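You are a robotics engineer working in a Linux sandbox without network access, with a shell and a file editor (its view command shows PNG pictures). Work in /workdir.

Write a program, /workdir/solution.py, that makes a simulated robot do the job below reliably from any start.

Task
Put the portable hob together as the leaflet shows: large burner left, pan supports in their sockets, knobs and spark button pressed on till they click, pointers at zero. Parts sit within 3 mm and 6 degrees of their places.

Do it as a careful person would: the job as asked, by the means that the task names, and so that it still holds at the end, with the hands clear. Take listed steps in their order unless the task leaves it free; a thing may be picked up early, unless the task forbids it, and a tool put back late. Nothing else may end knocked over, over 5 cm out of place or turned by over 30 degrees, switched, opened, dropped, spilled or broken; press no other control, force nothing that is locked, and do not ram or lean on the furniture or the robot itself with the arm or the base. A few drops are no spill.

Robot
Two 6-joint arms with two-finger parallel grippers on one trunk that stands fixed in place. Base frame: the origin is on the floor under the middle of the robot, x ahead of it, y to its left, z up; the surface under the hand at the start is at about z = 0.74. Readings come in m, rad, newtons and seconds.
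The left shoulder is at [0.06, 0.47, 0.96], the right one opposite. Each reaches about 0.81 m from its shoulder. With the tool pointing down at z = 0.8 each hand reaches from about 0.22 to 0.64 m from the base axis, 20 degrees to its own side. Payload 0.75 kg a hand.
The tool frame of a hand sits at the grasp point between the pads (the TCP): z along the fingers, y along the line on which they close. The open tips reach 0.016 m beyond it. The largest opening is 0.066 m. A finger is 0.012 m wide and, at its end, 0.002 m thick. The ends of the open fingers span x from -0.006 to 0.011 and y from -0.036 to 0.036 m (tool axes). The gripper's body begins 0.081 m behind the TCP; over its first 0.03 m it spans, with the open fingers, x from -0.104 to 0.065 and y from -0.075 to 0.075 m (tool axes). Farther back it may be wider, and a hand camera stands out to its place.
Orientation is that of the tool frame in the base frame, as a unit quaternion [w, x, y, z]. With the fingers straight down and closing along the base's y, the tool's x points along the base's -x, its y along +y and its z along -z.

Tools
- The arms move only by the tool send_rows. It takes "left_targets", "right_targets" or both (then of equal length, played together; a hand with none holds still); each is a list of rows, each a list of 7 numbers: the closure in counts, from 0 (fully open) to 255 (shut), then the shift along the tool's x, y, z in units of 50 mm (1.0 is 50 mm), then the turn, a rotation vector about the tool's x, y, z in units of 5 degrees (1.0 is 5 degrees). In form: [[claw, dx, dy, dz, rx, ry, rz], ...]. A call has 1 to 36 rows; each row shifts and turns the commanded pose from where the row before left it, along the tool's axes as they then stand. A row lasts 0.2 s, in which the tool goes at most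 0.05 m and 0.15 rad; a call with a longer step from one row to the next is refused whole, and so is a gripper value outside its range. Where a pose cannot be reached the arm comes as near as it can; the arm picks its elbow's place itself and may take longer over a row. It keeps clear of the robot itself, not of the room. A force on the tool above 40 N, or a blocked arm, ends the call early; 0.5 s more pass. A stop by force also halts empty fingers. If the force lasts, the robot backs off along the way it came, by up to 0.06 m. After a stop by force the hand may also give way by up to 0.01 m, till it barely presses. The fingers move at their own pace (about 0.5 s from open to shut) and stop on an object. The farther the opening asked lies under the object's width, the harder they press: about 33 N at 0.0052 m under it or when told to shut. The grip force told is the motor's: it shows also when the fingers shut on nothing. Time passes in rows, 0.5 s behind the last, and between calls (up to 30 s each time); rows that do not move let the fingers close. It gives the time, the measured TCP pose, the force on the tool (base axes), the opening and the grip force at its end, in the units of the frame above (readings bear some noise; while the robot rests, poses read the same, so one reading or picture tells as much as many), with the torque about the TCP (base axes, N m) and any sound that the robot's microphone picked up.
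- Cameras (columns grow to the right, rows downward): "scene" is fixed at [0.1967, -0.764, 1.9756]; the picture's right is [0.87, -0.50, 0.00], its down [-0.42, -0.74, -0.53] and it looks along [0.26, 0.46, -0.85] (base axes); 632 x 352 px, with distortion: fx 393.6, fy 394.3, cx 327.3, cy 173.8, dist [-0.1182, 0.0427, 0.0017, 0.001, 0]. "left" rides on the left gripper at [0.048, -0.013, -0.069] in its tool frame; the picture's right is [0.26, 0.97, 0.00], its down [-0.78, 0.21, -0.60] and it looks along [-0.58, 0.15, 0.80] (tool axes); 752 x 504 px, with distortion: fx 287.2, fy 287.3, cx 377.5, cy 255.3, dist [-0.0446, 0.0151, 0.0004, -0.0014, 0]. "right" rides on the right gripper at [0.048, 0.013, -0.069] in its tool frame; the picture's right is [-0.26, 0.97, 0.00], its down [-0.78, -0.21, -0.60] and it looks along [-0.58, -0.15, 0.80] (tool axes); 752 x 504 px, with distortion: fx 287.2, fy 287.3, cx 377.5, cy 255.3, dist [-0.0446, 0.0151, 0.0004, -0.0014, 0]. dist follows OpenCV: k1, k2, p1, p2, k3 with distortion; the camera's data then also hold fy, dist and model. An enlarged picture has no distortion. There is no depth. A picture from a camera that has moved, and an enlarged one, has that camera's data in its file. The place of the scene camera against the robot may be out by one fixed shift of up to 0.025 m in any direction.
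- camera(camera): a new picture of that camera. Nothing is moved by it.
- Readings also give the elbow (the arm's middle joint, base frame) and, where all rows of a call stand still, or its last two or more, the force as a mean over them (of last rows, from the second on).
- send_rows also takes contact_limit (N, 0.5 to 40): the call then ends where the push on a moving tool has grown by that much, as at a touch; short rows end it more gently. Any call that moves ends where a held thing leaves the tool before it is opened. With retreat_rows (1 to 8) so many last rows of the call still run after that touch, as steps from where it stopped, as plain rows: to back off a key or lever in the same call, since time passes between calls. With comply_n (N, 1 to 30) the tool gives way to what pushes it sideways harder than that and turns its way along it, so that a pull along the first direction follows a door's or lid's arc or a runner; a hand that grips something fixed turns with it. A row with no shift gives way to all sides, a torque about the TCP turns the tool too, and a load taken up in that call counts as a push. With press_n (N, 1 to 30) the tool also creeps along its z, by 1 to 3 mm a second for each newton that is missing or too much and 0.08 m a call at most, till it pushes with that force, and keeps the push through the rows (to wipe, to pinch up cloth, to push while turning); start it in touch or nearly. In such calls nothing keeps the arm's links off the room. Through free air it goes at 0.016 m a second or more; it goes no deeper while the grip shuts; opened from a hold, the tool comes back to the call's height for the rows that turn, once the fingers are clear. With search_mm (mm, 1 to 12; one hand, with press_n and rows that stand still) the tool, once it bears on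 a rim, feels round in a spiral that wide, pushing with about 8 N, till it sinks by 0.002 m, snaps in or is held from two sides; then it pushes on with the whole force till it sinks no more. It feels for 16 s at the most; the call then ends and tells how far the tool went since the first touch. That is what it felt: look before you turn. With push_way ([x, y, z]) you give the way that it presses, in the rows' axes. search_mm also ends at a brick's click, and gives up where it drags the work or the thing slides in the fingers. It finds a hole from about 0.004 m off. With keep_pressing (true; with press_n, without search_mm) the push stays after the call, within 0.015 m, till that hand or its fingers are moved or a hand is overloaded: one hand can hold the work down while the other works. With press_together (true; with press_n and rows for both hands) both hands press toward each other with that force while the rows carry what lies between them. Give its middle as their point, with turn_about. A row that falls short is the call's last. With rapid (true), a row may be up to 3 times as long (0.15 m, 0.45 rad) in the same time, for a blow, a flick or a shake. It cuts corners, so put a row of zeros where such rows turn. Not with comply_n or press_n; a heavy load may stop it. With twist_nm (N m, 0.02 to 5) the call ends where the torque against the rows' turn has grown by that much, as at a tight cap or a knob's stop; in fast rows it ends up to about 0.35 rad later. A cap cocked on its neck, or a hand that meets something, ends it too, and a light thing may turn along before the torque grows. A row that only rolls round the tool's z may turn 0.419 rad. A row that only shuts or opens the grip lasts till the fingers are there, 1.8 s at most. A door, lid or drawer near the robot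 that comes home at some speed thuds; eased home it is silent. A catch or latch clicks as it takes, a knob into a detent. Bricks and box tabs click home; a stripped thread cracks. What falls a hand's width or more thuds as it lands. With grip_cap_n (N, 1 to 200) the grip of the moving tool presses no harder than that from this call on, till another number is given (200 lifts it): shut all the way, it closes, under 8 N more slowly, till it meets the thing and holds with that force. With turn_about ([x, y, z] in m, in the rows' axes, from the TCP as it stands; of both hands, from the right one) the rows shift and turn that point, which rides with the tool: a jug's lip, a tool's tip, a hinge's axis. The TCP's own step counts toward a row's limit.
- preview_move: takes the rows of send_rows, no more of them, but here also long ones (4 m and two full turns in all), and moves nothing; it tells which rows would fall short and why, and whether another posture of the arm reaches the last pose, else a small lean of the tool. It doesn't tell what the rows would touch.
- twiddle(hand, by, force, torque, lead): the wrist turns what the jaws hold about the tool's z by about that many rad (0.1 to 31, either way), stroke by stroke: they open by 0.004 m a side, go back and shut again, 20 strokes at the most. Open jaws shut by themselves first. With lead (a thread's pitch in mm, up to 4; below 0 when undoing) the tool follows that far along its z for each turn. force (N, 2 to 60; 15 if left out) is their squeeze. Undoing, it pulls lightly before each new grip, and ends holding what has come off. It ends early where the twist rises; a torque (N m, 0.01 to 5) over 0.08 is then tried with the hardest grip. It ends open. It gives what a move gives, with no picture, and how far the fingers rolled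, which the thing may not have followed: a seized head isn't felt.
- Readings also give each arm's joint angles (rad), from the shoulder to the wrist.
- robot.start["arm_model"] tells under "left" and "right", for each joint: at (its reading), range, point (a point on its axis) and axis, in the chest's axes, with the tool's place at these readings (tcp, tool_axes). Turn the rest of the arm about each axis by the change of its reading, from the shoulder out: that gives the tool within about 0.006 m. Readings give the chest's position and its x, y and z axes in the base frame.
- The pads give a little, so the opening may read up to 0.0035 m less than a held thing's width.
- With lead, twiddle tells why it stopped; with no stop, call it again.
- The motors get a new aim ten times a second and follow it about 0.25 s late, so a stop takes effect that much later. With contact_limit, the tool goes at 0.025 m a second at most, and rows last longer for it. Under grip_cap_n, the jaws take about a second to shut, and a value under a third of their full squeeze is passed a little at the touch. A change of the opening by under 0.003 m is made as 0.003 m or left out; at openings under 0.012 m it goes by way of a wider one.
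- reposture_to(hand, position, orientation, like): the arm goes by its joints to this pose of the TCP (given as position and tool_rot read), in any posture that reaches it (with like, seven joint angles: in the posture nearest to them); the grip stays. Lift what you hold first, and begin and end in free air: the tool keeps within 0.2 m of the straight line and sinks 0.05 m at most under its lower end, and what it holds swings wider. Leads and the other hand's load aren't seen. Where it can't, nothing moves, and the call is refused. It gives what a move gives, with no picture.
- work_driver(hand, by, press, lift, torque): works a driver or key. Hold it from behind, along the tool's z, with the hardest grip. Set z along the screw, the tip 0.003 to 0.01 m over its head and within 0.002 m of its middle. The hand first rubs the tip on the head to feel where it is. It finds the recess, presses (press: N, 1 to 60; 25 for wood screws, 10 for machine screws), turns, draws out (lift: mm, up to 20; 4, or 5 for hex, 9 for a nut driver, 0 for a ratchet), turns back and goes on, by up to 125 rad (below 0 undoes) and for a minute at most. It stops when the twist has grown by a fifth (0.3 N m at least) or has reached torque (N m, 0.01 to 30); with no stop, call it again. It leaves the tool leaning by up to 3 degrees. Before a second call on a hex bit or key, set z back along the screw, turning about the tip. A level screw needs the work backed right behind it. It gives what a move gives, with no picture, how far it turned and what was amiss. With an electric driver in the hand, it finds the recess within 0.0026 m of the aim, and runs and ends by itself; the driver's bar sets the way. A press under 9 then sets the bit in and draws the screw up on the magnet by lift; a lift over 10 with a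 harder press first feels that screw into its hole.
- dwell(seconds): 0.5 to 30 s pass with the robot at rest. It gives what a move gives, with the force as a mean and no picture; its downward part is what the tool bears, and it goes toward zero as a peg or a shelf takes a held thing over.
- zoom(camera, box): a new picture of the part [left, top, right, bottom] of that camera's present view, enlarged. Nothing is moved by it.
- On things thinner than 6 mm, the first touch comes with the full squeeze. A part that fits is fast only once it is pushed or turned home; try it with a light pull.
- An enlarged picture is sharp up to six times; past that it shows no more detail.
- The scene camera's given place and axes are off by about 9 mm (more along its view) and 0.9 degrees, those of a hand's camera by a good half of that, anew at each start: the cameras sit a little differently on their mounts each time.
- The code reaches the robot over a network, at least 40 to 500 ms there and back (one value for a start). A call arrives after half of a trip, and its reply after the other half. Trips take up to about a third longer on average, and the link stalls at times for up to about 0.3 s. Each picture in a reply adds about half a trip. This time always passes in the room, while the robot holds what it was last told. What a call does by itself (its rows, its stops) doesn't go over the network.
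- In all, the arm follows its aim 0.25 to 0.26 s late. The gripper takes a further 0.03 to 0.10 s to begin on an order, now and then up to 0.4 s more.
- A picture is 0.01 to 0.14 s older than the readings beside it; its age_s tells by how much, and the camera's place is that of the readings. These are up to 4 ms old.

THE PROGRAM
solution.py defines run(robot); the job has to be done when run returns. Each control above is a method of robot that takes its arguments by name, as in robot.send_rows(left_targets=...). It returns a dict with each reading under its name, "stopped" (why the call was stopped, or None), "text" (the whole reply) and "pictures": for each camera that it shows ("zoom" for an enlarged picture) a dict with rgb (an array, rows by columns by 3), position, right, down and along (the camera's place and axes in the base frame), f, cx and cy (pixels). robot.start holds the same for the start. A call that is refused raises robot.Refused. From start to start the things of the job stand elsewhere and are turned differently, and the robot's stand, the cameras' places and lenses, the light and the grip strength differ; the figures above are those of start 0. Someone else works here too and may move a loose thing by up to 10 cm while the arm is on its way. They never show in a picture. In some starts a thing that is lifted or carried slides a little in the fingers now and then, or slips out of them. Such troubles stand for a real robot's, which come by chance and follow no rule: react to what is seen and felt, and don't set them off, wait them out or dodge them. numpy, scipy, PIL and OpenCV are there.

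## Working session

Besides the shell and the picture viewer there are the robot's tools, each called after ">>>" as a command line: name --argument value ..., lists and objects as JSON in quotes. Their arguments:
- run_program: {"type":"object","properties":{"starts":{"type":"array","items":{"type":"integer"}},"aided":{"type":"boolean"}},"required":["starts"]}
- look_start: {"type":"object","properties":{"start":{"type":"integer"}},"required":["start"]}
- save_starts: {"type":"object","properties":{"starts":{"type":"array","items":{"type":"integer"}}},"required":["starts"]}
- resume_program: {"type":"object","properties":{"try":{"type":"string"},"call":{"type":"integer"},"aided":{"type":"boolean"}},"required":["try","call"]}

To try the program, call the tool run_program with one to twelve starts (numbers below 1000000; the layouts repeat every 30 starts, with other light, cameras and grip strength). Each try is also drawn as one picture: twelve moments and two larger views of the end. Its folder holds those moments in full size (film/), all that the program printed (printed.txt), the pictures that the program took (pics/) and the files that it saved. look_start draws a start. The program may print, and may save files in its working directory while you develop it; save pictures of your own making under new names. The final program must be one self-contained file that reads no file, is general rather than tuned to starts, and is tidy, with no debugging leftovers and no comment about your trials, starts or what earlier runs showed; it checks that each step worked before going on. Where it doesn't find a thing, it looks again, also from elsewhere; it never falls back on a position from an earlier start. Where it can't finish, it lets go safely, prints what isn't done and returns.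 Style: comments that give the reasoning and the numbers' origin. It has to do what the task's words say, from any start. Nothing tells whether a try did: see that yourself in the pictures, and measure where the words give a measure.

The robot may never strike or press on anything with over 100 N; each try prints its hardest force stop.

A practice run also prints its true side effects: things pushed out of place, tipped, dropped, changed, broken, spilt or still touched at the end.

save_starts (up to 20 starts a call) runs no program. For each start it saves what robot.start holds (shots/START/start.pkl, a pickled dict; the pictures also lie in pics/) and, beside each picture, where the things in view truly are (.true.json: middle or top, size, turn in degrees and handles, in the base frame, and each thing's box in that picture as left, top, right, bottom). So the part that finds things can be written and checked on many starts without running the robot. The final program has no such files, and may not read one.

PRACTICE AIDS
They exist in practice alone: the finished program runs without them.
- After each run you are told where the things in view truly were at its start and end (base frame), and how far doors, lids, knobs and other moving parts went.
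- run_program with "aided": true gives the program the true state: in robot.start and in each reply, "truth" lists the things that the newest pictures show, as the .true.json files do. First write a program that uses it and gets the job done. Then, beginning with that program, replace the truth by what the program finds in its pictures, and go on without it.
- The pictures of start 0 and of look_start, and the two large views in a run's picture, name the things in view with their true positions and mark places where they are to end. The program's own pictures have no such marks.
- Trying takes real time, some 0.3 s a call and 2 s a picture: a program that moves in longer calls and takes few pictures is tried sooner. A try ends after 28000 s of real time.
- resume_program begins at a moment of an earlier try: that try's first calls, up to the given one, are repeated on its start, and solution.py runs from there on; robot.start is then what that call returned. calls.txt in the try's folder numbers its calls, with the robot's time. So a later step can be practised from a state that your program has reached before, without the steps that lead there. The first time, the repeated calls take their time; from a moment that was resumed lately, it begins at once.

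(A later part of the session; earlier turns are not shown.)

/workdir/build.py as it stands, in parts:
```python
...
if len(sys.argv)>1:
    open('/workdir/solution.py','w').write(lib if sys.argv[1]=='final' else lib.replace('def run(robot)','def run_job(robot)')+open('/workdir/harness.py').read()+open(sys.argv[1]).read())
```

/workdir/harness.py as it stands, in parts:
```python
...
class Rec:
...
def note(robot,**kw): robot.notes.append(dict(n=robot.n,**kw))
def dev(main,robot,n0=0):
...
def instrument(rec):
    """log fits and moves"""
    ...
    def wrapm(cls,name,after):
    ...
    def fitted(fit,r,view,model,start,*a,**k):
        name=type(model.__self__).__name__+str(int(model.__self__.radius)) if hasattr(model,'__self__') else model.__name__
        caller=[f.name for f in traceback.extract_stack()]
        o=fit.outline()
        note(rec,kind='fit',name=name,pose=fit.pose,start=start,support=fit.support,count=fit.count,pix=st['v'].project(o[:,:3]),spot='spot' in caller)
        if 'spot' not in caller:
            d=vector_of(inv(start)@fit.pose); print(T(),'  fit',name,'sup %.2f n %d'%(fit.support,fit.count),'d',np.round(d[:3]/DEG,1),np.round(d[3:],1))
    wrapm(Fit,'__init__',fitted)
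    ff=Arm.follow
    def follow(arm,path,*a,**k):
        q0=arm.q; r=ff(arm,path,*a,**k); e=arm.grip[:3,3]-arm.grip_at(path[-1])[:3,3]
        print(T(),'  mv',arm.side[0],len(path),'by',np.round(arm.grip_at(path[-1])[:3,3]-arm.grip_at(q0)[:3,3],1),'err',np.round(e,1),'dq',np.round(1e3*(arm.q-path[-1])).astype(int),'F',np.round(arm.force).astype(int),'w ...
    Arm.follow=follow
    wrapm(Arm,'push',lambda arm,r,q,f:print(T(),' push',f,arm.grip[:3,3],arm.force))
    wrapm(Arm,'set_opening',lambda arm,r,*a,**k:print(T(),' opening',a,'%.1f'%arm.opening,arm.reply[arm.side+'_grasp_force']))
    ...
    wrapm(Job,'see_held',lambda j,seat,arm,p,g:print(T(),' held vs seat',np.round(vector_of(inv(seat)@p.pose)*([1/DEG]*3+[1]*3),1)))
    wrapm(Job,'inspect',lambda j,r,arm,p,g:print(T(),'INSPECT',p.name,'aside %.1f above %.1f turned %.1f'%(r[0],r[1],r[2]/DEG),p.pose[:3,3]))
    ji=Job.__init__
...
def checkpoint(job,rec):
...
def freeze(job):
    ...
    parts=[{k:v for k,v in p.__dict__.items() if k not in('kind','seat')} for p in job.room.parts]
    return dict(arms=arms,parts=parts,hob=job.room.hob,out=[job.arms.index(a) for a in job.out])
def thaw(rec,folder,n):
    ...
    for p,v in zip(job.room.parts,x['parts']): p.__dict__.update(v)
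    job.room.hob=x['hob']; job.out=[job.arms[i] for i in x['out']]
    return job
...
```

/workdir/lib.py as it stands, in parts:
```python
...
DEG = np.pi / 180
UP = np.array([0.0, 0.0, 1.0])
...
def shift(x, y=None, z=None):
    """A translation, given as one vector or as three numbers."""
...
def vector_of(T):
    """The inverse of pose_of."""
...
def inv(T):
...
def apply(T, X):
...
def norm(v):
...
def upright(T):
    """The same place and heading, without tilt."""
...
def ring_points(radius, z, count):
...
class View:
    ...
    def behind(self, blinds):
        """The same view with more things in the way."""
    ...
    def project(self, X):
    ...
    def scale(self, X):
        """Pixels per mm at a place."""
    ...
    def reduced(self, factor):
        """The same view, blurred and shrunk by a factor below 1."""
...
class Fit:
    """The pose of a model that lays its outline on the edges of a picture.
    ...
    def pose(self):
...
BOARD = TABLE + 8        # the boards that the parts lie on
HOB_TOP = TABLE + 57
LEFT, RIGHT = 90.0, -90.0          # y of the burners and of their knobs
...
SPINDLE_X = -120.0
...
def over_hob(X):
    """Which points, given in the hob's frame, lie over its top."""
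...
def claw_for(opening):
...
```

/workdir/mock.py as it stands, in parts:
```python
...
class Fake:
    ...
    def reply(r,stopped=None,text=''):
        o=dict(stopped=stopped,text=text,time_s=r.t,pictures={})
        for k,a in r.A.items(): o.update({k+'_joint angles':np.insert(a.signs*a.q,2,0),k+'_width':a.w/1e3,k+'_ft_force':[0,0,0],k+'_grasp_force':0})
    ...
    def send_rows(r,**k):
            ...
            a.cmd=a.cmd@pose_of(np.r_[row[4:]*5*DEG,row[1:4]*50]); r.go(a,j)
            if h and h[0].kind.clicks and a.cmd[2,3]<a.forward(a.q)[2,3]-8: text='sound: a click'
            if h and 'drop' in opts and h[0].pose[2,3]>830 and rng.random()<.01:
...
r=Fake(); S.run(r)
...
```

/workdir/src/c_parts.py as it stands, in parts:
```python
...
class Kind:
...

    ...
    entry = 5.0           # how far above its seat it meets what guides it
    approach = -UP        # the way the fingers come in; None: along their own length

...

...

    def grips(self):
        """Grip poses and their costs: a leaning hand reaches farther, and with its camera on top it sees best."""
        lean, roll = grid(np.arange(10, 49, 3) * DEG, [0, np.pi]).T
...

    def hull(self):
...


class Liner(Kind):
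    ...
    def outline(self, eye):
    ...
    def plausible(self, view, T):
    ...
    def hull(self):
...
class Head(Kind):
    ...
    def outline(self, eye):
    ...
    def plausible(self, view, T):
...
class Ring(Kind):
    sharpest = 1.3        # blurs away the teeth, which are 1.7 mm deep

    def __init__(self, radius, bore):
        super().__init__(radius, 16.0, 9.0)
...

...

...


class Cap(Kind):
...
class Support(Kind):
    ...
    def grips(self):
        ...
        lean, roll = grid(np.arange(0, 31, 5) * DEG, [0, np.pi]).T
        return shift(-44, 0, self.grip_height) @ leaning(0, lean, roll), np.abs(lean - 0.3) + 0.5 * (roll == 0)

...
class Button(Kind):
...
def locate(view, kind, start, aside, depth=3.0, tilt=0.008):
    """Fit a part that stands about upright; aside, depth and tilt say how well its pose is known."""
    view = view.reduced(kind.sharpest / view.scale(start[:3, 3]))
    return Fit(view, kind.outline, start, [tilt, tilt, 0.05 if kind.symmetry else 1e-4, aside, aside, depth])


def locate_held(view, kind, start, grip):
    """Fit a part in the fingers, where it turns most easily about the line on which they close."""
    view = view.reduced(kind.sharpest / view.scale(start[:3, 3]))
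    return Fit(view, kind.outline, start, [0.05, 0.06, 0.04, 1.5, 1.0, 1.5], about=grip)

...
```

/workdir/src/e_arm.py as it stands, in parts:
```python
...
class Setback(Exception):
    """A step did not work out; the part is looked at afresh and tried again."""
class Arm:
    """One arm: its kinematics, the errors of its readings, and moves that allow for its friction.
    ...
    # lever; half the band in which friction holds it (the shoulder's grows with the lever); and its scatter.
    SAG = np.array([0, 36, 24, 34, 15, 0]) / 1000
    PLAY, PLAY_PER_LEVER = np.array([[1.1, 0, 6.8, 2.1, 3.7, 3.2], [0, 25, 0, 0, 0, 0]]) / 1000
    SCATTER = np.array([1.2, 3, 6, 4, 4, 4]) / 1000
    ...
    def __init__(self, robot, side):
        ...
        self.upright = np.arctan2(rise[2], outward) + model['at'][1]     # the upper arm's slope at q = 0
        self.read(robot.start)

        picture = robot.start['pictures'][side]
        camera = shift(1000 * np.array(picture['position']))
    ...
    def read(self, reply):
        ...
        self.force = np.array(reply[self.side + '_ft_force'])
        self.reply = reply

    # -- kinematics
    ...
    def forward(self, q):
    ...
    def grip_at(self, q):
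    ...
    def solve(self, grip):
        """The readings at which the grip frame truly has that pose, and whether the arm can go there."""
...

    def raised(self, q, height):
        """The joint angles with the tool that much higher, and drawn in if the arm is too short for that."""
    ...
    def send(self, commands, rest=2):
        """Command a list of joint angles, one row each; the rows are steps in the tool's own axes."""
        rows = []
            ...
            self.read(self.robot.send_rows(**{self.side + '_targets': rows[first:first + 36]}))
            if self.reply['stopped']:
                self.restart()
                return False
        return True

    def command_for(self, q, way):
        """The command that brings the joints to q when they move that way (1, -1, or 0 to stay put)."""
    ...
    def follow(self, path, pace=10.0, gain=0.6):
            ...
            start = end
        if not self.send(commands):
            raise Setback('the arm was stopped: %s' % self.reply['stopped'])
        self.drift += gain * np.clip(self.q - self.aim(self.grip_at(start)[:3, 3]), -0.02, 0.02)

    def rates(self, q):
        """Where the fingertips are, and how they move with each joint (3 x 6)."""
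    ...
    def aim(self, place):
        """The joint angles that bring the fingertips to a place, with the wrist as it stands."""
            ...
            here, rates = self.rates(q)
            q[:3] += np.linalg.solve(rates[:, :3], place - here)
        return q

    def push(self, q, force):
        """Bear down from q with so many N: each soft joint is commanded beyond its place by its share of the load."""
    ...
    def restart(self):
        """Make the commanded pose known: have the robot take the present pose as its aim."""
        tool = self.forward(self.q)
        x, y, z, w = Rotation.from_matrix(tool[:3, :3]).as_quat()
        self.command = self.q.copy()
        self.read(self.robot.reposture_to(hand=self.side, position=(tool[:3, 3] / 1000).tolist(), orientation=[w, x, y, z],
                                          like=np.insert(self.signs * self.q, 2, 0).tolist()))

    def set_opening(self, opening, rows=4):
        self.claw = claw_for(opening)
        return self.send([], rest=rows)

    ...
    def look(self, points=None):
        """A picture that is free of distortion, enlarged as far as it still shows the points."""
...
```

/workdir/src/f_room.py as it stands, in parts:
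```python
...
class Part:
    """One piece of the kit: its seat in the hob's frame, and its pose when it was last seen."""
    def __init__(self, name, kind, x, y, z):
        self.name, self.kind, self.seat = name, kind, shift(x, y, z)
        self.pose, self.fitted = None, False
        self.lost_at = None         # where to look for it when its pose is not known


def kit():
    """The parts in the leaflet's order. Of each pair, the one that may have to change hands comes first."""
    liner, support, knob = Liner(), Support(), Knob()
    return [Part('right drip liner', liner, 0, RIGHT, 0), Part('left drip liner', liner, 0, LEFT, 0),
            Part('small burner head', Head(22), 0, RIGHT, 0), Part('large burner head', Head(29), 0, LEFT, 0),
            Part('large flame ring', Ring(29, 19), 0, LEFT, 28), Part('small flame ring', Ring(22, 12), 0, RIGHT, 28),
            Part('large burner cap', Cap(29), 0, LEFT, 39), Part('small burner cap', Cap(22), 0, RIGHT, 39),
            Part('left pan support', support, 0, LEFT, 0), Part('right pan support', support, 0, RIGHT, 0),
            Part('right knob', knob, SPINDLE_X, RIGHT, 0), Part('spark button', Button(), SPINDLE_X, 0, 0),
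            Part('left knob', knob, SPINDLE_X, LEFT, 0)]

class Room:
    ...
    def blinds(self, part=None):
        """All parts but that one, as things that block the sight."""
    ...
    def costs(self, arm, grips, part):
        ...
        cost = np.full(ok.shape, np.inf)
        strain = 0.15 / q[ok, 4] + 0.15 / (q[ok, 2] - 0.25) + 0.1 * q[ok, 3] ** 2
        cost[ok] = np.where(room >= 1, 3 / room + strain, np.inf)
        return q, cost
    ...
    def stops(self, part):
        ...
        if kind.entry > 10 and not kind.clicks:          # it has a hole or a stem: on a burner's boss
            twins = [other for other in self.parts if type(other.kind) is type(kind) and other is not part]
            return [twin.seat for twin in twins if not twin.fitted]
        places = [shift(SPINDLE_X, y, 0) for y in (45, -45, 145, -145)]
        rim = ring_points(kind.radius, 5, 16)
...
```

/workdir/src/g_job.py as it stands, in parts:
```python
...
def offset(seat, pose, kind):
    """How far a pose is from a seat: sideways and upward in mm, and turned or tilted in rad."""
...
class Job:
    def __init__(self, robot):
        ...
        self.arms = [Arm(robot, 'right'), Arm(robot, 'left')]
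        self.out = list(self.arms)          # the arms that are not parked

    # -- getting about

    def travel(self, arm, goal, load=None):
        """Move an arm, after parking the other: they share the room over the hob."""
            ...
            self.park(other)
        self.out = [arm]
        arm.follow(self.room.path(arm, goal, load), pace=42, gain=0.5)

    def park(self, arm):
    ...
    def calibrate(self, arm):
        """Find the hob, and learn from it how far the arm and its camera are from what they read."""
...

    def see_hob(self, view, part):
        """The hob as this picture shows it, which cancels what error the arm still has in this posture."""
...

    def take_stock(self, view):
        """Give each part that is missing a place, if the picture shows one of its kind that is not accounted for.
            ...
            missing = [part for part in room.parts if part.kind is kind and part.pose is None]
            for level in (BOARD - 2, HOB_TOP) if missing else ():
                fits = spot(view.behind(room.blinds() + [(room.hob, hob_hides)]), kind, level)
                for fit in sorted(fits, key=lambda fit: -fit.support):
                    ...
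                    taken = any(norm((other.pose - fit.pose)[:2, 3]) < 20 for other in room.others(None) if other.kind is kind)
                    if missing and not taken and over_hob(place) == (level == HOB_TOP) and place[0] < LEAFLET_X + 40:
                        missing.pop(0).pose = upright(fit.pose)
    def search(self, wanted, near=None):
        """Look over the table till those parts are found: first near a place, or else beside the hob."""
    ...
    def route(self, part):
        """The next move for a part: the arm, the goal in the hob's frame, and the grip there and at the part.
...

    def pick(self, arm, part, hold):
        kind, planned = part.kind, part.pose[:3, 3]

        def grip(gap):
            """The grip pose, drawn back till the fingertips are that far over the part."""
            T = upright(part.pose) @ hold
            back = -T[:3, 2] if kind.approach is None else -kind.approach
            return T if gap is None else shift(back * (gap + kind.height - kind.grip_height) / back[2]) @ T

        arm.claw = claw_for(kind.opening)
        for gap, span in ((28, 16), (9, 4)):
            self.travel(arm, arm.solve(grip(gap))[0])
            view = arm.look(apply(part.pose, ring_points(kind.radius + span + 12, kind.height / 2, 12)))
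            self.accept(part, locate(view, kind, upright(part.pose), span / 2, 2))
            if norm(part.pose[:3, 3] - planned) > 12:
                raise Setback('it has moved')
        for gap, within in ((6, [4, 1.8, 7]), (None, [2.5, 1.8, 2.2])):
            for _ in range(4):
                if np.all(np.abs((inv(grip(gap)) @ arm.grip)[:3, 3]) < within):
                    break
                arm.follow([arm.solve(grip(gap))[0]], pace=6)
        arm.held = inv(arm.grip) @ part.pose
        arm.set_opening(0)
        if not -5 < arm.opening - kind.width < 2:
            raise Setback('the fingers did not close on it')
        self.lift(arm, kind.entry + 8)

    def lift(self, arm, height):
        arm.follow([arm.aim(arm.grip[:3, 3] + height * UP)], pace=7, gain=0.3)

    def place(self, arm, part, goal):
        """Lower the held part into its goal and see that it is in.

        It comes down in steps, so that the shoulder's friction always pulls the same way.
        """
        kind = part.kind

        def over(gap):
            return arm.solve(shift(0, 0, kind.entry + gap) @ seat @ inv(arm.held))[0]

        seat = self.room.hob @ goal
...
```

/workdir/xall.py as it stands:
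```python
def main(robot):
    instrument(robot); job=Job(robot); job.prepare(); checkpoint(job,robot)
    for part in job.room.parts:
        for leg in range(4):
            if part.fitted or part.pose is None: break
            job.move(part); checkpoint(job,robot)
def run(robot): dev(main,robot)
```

```bash
cd /workdir && python - <<'E'
import re
def sub(f,a,b,cnt=1):
    s=open(f).read(); assert s.count(a)>=1,(f,a); open(f,'w').write(s.replace(a,b) if cnt==0 else s.replace(a,b,cnt))
f='src/e_arm.py'
sub(f,"SAG = np.array([0, 36, 24, 34, 15, 0]) / 1000","SAG = np.array([0, 34, 29, 41, 5, 0]) / 1000")
sub(f,"[[1.1, 0, 6.8, 2.1, 3.7, 3.2], [0, 25, 0, 0, 0, 0]]","[[1.1, 0, 8.2, 1.3, 3.3, 2.2], [0, 28, 0, 0, 0, 0]]")
sub(f,"""        self.read(robot.start)

""","""        self.sounds = ''
        self.read(robot.start)

""")
sub(f,"""        self.reply = reply
""","""        self.sounds += str(reply.get('heard') or '')
        self.reply = reply
""")
sub(f,'''    def raised(self, q, height):''','''    def reach(self, grip, point=(0, 0, 0)):
        """The joint angles for a grip pose. If the arm is too short, the hand leans so that the point still gets there."""
        low, high = self.LIMITS[0] + [0.03, 0.03, 0.12, 0.03, 0.1, 0.03], self.LIMITS[1] - 0.03

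        def misses(q):
            miss = inv(grip) @ self.grip_at(q)
            return np.r_[apply(miss, np.array(point)) - point, 20 * vector_of(miss)[:3]]

        return least_squares(misses, np.clip(self.solve(grip)[0], low, high), bounds=(low, high), max_nfev=20).x

    def raised(self, q, height):''')
sub(f,'''        """Command a list of joint angles, one row each; the rows are steps in the tool's own axes."""''',
'''        """Command a list of joint angles, one row each. Returns why the arm was stopped, if it was."""''')
sub(f,"""            if self.reply['stopped']:
                self.restart()
                return False
        return True
""","""            stopped = self.reply['stopped']
            if stopped:
                self.restart()
                return stopped
        return None
""")
sub(f,"""        if not self.send(commands):
            raise Setback('the arm was stopped: %s' % self.reply['stopped'])
""","""        stopped = self.send(commands)
        if stopped:
            raise Setback(stopped)
""")
sub(f,"""        tool = self.forward(self.q)
        x, y, z, w = Rotation.from_matrix(tool[:3, :3]).as_quat()
        self.command = self.q.copy()
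""","""        self.command = self.command_for(self.q, 0)
        tool = self.forward(self.command)
        x, y, z, w = Rotation.from_matrix(tool[:3, :3]).as_quat()
""")
sub(f,"like=np.insert(self.signs * self.q, 2, 0).tolist()","like=np.insert(self.signs * self.command, 2, 0).tolist()")
sub(f,"""        return self.send([], rest=rows)""","""        self.send([], rest=rows)""")
sub(f,"""            q[:3] += np.linalg.solve(rates[:, :3], place - here)
""","""            q[:3] += np.clip(np.linalg.solve(rates[:, :3], place - here), -0.15, 0.15)
            q[2] = max(q[2], 0.3)       # short of a straight elbow
""")
f='src/c_parts.py'
sub(f,'''    view = view.reduced(kind.sharpest / view.scale(start[:3, 3]))
    return Fit(view, kind.outline, start, [0.05, 0.06, 0.04, 1.5, 1.0, 1.5], about=grip)
''','''    view = view.reduced(kind.sharpest / view.scale(start[:3, 3]))
    best = None
    for turns, slide in (([0.004, 0.002, 0.004], 1.5), ([0.05, 0.1, 0.04], 1.5), ([0.05, 0.2, 0.04], 5)):
        fit = Fit(view, kind.outline, start, [*np.minimum(turns, kind.sway), slide, 1, slide], about=grip)
        if best is None or fit.support > best.support + 0.07 * slide / 1.5:
            best = fit
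    return best
''')
sub(f,'''    """Fit a part in the fingers, where it turns most easily about the line on which they close."""''',
'''    """Fit a part in the fingers. It is taken to have turned or slid only if that fits clearly better."""''')
sub(f,"""    approach = -UP        # the way""","""    sway = 0.2            # the largest turn in the fingers that a picture can tell
    approach = -UP        # the way""")
sub(f,"""    sharpest = 1.3        # blurs away the teeth, which are 1.7 mm deep
""","""    sharpest = 1.3        # blurs away the teeth, which are 1.7 mm deep
    sway = 0.004          # the teeth and the bore's wall mimic a tilt
""")
sub(f,"np.abs(lean - 0.3) + 0.5 * (roll == 0)","2 * np.abs(lean - 0.45) + 0.5 * (roll == 0)")
f='src/f_room.py'
sub(f,"""        self.lost_at = None         # where to look for it when its pose is not known
""","""        self.lost_at = None         # where to look for it when its pose is not known

    def lose(self):
        if self.pose is not None:
            self.pose, self.lost_at = None, self.pose[:3, 3]
""")
sub(f,"Part('small burner head', Head(22), 0, RIGHT, 0), Part('large burner head', Head(29), 0, LEFT, 0)","Part('small burner head', Head(22), 0, RIGHT, 0.5), Part('large burner head', Head(29), 0, LEFT, 0.5)")
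sub(f,"LEFT, 39), Part('small burner cap', Cap(22), 0, RIGHT, 39)","LEFT, 38.5), Part('small burner cap', Cap(22), 0, RIGHT, 38.5)")
sub(f,"SPINDLE_X, RIGHT, 0), Part('spark button', Button(), SPINDLE_X, 0, 0)","SPINDLE_X, RIGHT, 1.2), Part('spark button', Button(), SPINDLE_X, 0, 1.2)")
sub(f,"SPINDLE_X, LEFT, 0)]","SPINDLE_X, LEFT, 1.2)]")
sub(f,"0.15 / q[ok, 4] + 0.15 / (q[ok, 2] - 0.25)","0.15 / q[ok, 4] + 0.3 / (q[ok, 2] - 0.25)")
sub(f,"cost[ok] = np.where(room >= 1, 3 / room + strain, np.inf)","cost[ok] = np.where(room > 0.1, 3 / np.abs(room) + 10 * (room < 1) + strain, np.inf)")
sub(f,"""            twins = [other for other in self.parts if type(other.kind) is type(kind) and other is not part]
            return [twin.seat for twin in twins if not twin.fitted]
""","""            twins = [other for other in self.parts if type(other.kind) is type(kind) and other is not part]
            return [twin.seat for twin in twins if twin.pose is None or norm((self.hob @ twin.seat - twin.pose)[:2, 3]) > 40]
""")
f='src/g_job.py'
s=open(f).read()
a=s.index("    def see_hob(self"); b=s.index("    def take_stock")
s=s[:a]+'''    def see_hob(self, view):
        """The hob as this picture shows it, which cancels what error the arm still has in this posture."""
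        fit = Fit(view.behind(self.room.blinds()), hob_outline, self.room.hob, [0.006, 0.006, 0.006, 3, 3, 1.5])
        return fit.pose if fit.support > 0.6 and fit.count > 20 else self.room.hob

    def accept(self, part, fit):
        """Take over a new measurement of a part."""
        if fit.support < 0.5 or fit.count < 20:
            part.lose()
            raise Setback('it is not where it was expected')
        part.pose = fit.pose

    def see_held(self, arm, part, goal):
        """Measure the held part and the hob in one picture. Returns the goal in the base frame."""
        part.pose = arm.grip @ arm.held
        view = arm.look(np.vstack([apply(part.pose, part.kind.hull()), apply(self.room.hob @ goal, ring_points(80, 0, 12))]))
        self.accept(part, locate_held(view, part.kind, part.pose, arm.grip))
        arm.held = inv(arm.grip) @ part.pose
        return self.see_hob(view) @ goal

    def is_seated(self, part):
        """Measure a part that stands free against the hob; it is seated if well within the task's 3 mm and 6 degrees."""
        if part.pose is None or not over_hob(apply(inv(self.room.hob), part.pose[:3, 3])):
            return False
        view = self.arm.look(apply(part.pose, ring_points(85, 0, 12)))
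        self.accept(part, locate(view.behind(self.room.blinds(part)), part.kind, part.pose, 2, 2, 0.03))
        on_hob = inv(self.see_hob(view)) @ part.pose
        part.pose = self.room.hob @ on_hob
        aside, above, turned = offset(part.seat, on_hob, part.kind)
        return aside < 2.4 and abs(above) < 2.4 and turned < 4.8 * DEG and (part.clicked or not part.kind.clicks)

'''+s[b:]
s=s.replace("""            for level in (BOARD - 2, HOB_TOP) if missing else ():
""","""            for level in sorted({BOARD - 2, HOB_TOP} | {HOB_TOP + p.seat[2, 3] for p in missing if p.seat[2, 3] > 10}) if missing else ():
""").replace("over_hob(place) == (level == HOB_TOP)","over_hob(place) == (level > BOARD)")
s=s.replace("""        self.out = list(self.arms)          # the arms that are not parked
""","""        self.out = list(self.arms)          # the arms that are not parked
        self.arm = self.arms[0]             # the one that moved last
        self.picked_at = None               # its joint angles where it took what it holds
""").replace("        self.out = [arm]\n","        self.out, self.arm = [arm], arm\n")
a=s.index("    def pick(self")
s=s[:a]+'''    def pick(self, arm, part, hold):
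        """Come down on a part in steps, measuring it on the way, and lift it out of what it stands in."""
        kind, planned = part.kind, part.pose[:3, 3]

        def grip(gap):
            """The grip pose, drawn back till the fingertips are that far over the part."""
            T = upright(part.pose) @ hold
            back = -T[:3, 2] if kind.approach is None else -kind.approach
            return T if gap is None else shift(back * (gap + kind.height - kind.grip_height) / back[2]) @ T

        arm.claw = claw_for(kind.opening)
        for gap, span in ((28, 16), (10, 4)):
            self.travel(arm, arm.reach(grip(gap)))
            view = arm.look(apply(part.pose, ring_points(kind.radius + span + 12, kind.height / 2, 12)))
            self.accept(part, locate(view, kind, upright(part.pose), span / 2, 2))
            if not kind.plausible(view, part.pose):
                part.lose()
                raise Setback('something else lies in its place')
            if norm(part.pose[:3, 3] - planned) > 12:
                raise Setback('it has moved')
        for gap, within in ((6, [4, 1.8, 7]), (None, [2.5, 1.8, 2.2])):
            for _ in range(4):
                if np.all(np.abs((inv(grip(gap)) @ arm.grip)[:3, 3]) < within):
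                    break
                arm.follow([arm.reach(grip(gap))], pace=6)
        arm.held, self.picked_at = inv(arm.grip) @ part.pose, arm.q
        arm.set_opening(0)
        if not kind.fills(arm.opening):
            raise Setback('the fingers did not close on it')
        part.clicked, arm.sounds = False, ''
        self.lift(arm, kind.entry + 12)

    def lift(self, arm, height):
        arm.follow([arm.aim(arm.grip[:3, 3] + height * UP)], pace=7, gain=0.3)

    def place(self, arm, part, goal):
        """Lower the held part into its goal and see that it is in.

        It comes down in steps, so that the shoulder's friction always pulls the same way. The first
        step into the guide is 8 mm, which bears on a rim with 10 N if the part has missed.
        """
        kind = part.kind
        home = -kind.entry - 2

        def over(gap):
            return arm.reach(shift(0, 0, kind.entry + gap) @ seat @ inv(arm.held), arm.held[:3, 3])

        seat = self.room.hob @ goal
        self.travel(arm, over(26), part)
        for _ in range(6):
            seat = self.see_held(arm, part, goal)
            for gap in (15, 7):
                arm.follow([over(gap)])
                seat = self.see_held(arm, part, goal)
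            arm.follow([over(2), over(max(home, -8))], pace=4, gain=0)
            seat = self.see_held(arm, part, goal)
            aside, above, _ = offset(seat, part.pose, kind)
            if aside < 2.5 and 2.5 < above < kind.entry - 2.5:
                arm.follow([over(home)], pace=4, gain=0)
                aside, above, _ = offset(self.see_held(arm, part, goal), part.pose, kind)
            if aside < 2.5 and above < max(2.5, kind.entry / 2):
                return
            self.lift(arm, kind.entry + 24 - above)
        raise Setback('it does not go in')

    def press(self, arm, part):
        """Bear down harder and harder till the part snaps onto its spindle; push fits take up to 30 N."""
        start = arm.q
        for force in (9, 16, 24, 31):
            if 'snap' in arm.sounds or arm.push(start, force):
                break
        arm.follow([arm.q], gain=0)
        part.clicked = 'snap' in arm.sounds

    def release(self, arm, part):
        """Open the fingers and draw them back clear of the part."""
        kind = part.kind
        arm.held = None
        arm.set_opening(kind.opening)
        back = -arm.grip[:3, 2] if kind.approach is None else -kind.approach
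        rise = kind.height - kind.grip_height + 24
        arm.follow([arm.aim(arm.grip[:3, 3] + back * rise / back[2])], pace=8, gain=0.3)

    def move(self, part):
        """One leg of a part's way to its seat."""
        start, end, arm, goal = self.route(part)
        self.pick(arm, part, start)
        self.place(arm, part, goal @ end @ inv(start))
        if part.kind.clicks and goal is part.seat:
            self.press(arm, part)
        self.release(arm, part)

    def recover(self, part):
        """After a setback, free the hand. What it still holds goes back to where it was taken from."""
        arm = self.arm
        if arm.held is None:
            return
        if part.kind.fills(arm.opening):
            self.lift(arm, part.kind.entry + 12)
            self.travel(arm, arm.raised(self.picked_at, part.kind.entry + 12), part)
            arm.follow([self.picked_at], pace=5)
        part.pose = arm.grip @ arm.held
        part.lose()
        self.release(arm, part)

    def install(self, part):
        """Bring a part into its seat, starting afresh after each setback."""
        for _ in range(14):
            try:
                self.recover(part)
                if part.pose is None:
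                    self.search([part], part.lost_at)
                else:
                    self.move(part)
                part.fitted = self.is_seated(part)
            except Setback as setback:
                print('%s: %s' % (part.name, setback))
            if part.fitted:
                return
        raise Setback('the %s could not be fitted' % part.name)

    def prepare(self):
        for arm in self.arms:
            arm.restart()
        for arm in self.arms:
            self.calibrate(arm)
        self.search(self.room.parts)
'''
open(f,'w').write(s)
sub('src/f_room.py',"self.pose, self.fitted = None, False","self.pose, self.fitted, self.clicked = None, False, False")
sub('src/c_parts.py','''    def grips(self):
        """Grip poses and their costs: a leaning''','''    def fills(self, opening):
        """Whether shut fingers at that opening hold it; their pads give by up to 3.5 mm."""
        return max(self.width - 4, 0.6) < opening < self.width + 2

    def grips(self):
        """Grip poses and their costs: a leaning''')
f='harness.py'
sub(f,"""    wrapm(Job,'inspect',lambda j,r,arm,p,g:print(T(),'INSPECT',p.name,'aside %.1f above %.1f turned %.1f'%(r[0],r[1],r[2]/DEG),p.pose[:3,3]))""",
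"""    wrapm(Job,'is_seated',lambda j,r,p:print(T(),'SEATED?',p.name,r,None if p.pose is None else np.round(np.array(offset(j.room.hob@p.seat,p.pose,p.kind))*[1,1,1/DEG],1)))""")
sub(f,"""        if 'spot' not in caller:
""","""        if 'locate_held' in caller: rec.notes.pop()
        elif 'spot' not in caller:
""")
sub(f,"""    ff=Arm.follow
""","""    lh=G['locate_held']
    def locate_held(view,kind,start,grip):
        fit=lh(view,kind,start,grip); fitted(fit,None,view,kind.outline,start) if False else None
        name=type(kind).__name__+str(int(kind.radius)); o=fit.outline(); d=vector_of(inv(grip)@fit.pose@inv(start)@grip)
        note(rec,kind='fit',name=name,pose=fit.pose,start=start,support=fit.support,count=fit.count,pix=st['v'].project(o[:,:3]),spot=False,held=True)
        print(T(),'  held',name,'sup %.2f n %d'%(fit.support,fit.count),'d',np.round(d[:3]/DEG,1),np.round(d[3:],1)); return fit
    G['locate_held']=locate_held
    ff=Arm.follow
""")
sub(f,"out=[job.arms.index(a) for a in job.out])","out=[job.arms.index(a) for a in job.out],arm=job.arms.index(job.arm))")
sub(f,"job.out=[job.arms[i] for i in x['out']]","job.out=[job.arms[i] for i in x['out']]; job.arm=job.arms[x['arm']]")
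f='mock.py'
sub(f,"text='sound: a click'","text='heard: snap'")
sub(f,"o=dict(stopped=stopped,text=text,time_s=r.t,pictures={})","o=dict(stopped=stopped,text=text,time_s=r.t,pictures={},heard=text[7:] or None)")
open('xall.py','w').write('''def main(robot):
    instrument(robot); job=Job(robot); job.prepare(); checkpoint(job,robot)
    for part in job.room.parts:
        job.install(part); checkpoint(job,robot)
    job.park(job.arm)
def run(robot): dev(main,robot)
''')
E
python build.py xall.py && time python mock.py 0 && grep -v "fit hob\|  mv \|^  File\|^    \|held\|  fit" /tmp/mock/m_start0/log.txt | head -90
```

```text
calls 380 cpu 62
start 0 time 729 calls 236 pics 142 not seated: []
n18 t43 CAL right [0. 0. 0. 0. 0. 0. 0. 0. 0. 0.] [0. 0. 0.] [0. 0. 0.] [0. 0. 0.] [   0.      0.      0.05  583.97 -104.8   797.  ]
n34 t90 CAL left [0. 0. 0. 0. 0. 0. 0. 0. 0. 0.] [0. 0. 0.] [0. 0. 0.] [0. 0. 0.] [   0.      0.      0.05  583.97 -104.8   797.  ]
n36 t97 stock [('right drip liner', [457.0, 290.0, 748.0], 1), ('large burner head', [575.0, 168.0, 749.0], 1), ('right knob', [500.0, 161.0, 748.0], 26), ('spark button', [452.0, 200.0, 748.0], -89), ('left knob', [405.0, 159.0, 748.0], -39)]
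n38 t105 stock [('left drip liner', [617.0, 294.0, 748.0], 1), ('small burner head', [660.0, 170.0, 749.0], 1)]
n41 t113 stock [('large flame ring', [567.0, -358.0, 748.0], 0), ('small flame ring', [402.0, -358.0, 748.0], 0), ('small burner cap', [649.0, -358.0, 748.0], 0), ('left pan support', [612.0, -482.0, 748.0], 45)]
n43 t121 stock []
n45 t124 stock [('large burner cap', [479.0, -358.0, 748.0], 0)]
n47 t127 stock [('right pan support', [442.0, -482.0, 748.0], 45)]
CHECKPOINT 47
n47 t127 ROUTE right drip liner left az-109 lean 43 bot -> az -72 lean 43 bot [ 0. 90.  0.]
n54 t143  opening (0,) 1.5 0
n66 t161  opening (10.0,) 10.0 0
MOCK touch -0.7 left [562.  35. 801.]
n68 t164 SEATED? right drip liner False [180.    0.2   0. ]
n68 t164 ROUTE right drip liner right az   8 lean 43 bot -> az -27 lean 43 bot [  0. -90.   0.]
n76 t181  opening (0,) 1.5 0
n88 t198  opening (10.0,) 10.0 0
MOCK touch -0.3 right [ 542. -171.  802.]
n90 t201 SEATED? right drip liner True [0.1 0.1 0. ]
CHECKPOINT 90
n90 t201 ROUTE left drip liner left az -74 lean 43 bot -> az -72 lean 43 bot [ 0. 90.  0.]
n97 t215  opening (0,) 1.5 0
n109 t233  opening (10.0,) 10.0 0
n111 t235 SEATED? left drip liner True [0.  0.1 0. ]
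CHECKPOINT 111
n111 t235 ROUTE small burner head left az -14 lean 34 top -> az -37 lean 34 top [ 0.  90.   0.5]
n118 t252  opening (0,) 43.5 0
n130 t268  opening (58,) 58.0 0
n132 t270 SEATED? small burner head False [179.9  -0.    0. ]
n132 t270 ROUTE small burner head right az  48 lean 31 top -> az  53 lean 31 top [  0.  -90.    0.5]
n140 t292  opening (0,) 43.5 0
n152 t308  opening (58,) 58.0 0
n154 t310 SEATED? small burner head True [ 2.3 -0.2  0. ]
CHECKPOINT 154
n154 t310 ROUTE large burner head left az -84 lean 37 top -> az -52 lean 37 top [ 0.  90.   0.5]
n161 t328  opening (0,) 57.5 0
n173 t346  opening (66.0,) 66.0 0
n175 t348 SEATED? large burner head True [0.1 0.  0. ]
CHECKPOINT 175
n175 t348 ROUTE large flame ring right az  75 lean 28 top -> az  48 lean 28 top [ 0. 90. 28.]
n182 t366  opening (0,) 57.5 0
MOCK touch -0.0 right [578. -14. 833.]
MOCK touch -0.0 right [578. -14. 833.]
MOCK touch -0.0 right [578. -14. 833.]
MOCK touch -0.0 right [578. -14. 833.]
n192 t381  opening (66.0,) 66.0 0
n194 t384 SEATED? large flame ring True [0. 0. 0.]
CHECKPOINT 194
n194 t384 ROUTE small flame ring right az -80 lean 22 top -> az  18 lean 22 top [  0. -90.  28.]
n201 t401  opening (0,) 43.5 0
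n211 t417  opening (58,) 58.0 0
n213 t420 SEATED? small flame ring True [ 0.1 -0.   0. ]
CHECKPOINT 213
n213 t420 ROUTE large burner cap right az 110 lean 31 top -> az  48 lean 31 top [ 0.  90.  38.5]
n220 t438  opening (0,) 57.5 0
MOCK touch -0.0 right [579. -15. 842.]
MOCK touch -0.0 right [579. -15. 842.]
MOCK touch -0.0 right [579. -15. 842.]
n230 t454  opening (66.0,) 66.0 0
n232 t456 SEATED? large burner cap True [0. 0. 0.]
CHECKPOINT 232
n232 t456 ROUTE small burner cap right az  -5 lean 19 top -> az  18 lean 19 top [  0.  -90.   38.5]
n239 t476  opening (0,) 43.5 0
n249 t490  opening (58,) 58.0 0
n251 t492 SEATED? small burner cap True [0. 0. 0.]
CHECKPOINT 251
n251 t492 ROUTE left pan support right az -45 lean 30 top -> az   3 lean 30 top [ 0. 90.  0.]
n257 t503  opening (0,) 4.2 0
n267 t519  opening (18.0,) 18.0 0
n269 t521 SEATED? left pan support True [ 1.2 -0.2  0.2]
CHECKPOINT 269
n269 t521 ROUTE right pan support right az-135 lean 25 top -> az   3 lean 25 top [  0. -90.   0.]
n275 t535  opening (0,) 4.2 0
n285 t553  opening (18.0,) 18.0 0
n287 t555 SEATED? right pan support True [0.2 0.1 0.1]
CHECKPOINT 287
n287 t555 ROUTE right knob left az  26 lean  0 top -> az  43 lean  0 top [-120.  145.    0.]
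n294 t576  opening (0,) 10.5 0
n306 t592  opening (25.0,) 25.0 0
n308 t594 SEATED? right knob False [233.9  -1.   40. ]
n308 t594 ROUTE right knob right az  43 lean 15 top -> az   3 lean 15 top [-120.   -90.     1.2]
n316 t616  opening (0,) 10.5 0
n328 t633  push 9 [ 469.36 -200.98  816.93] [0 0 0]
  call 329 send_rows None ['heard: snap']
n329 t635  push 16 [ 469.71 -200.71  816.92] [0 0 0]
n331 t638  opening (25.0,) 25.0 0
n333 t641 SEATED? right knob True [ 0.9 -0.   0. ]
CHECKPOINT 333
n333 t641 ROUTE spark button left az  41 lean 35 top -> az -47 lean 35 top [-120.     0.     1.2]
n340 t661  opening (0,) 17.5 0
real	0m58.812s
user	1m2.714s
sys	0m0.940s
```

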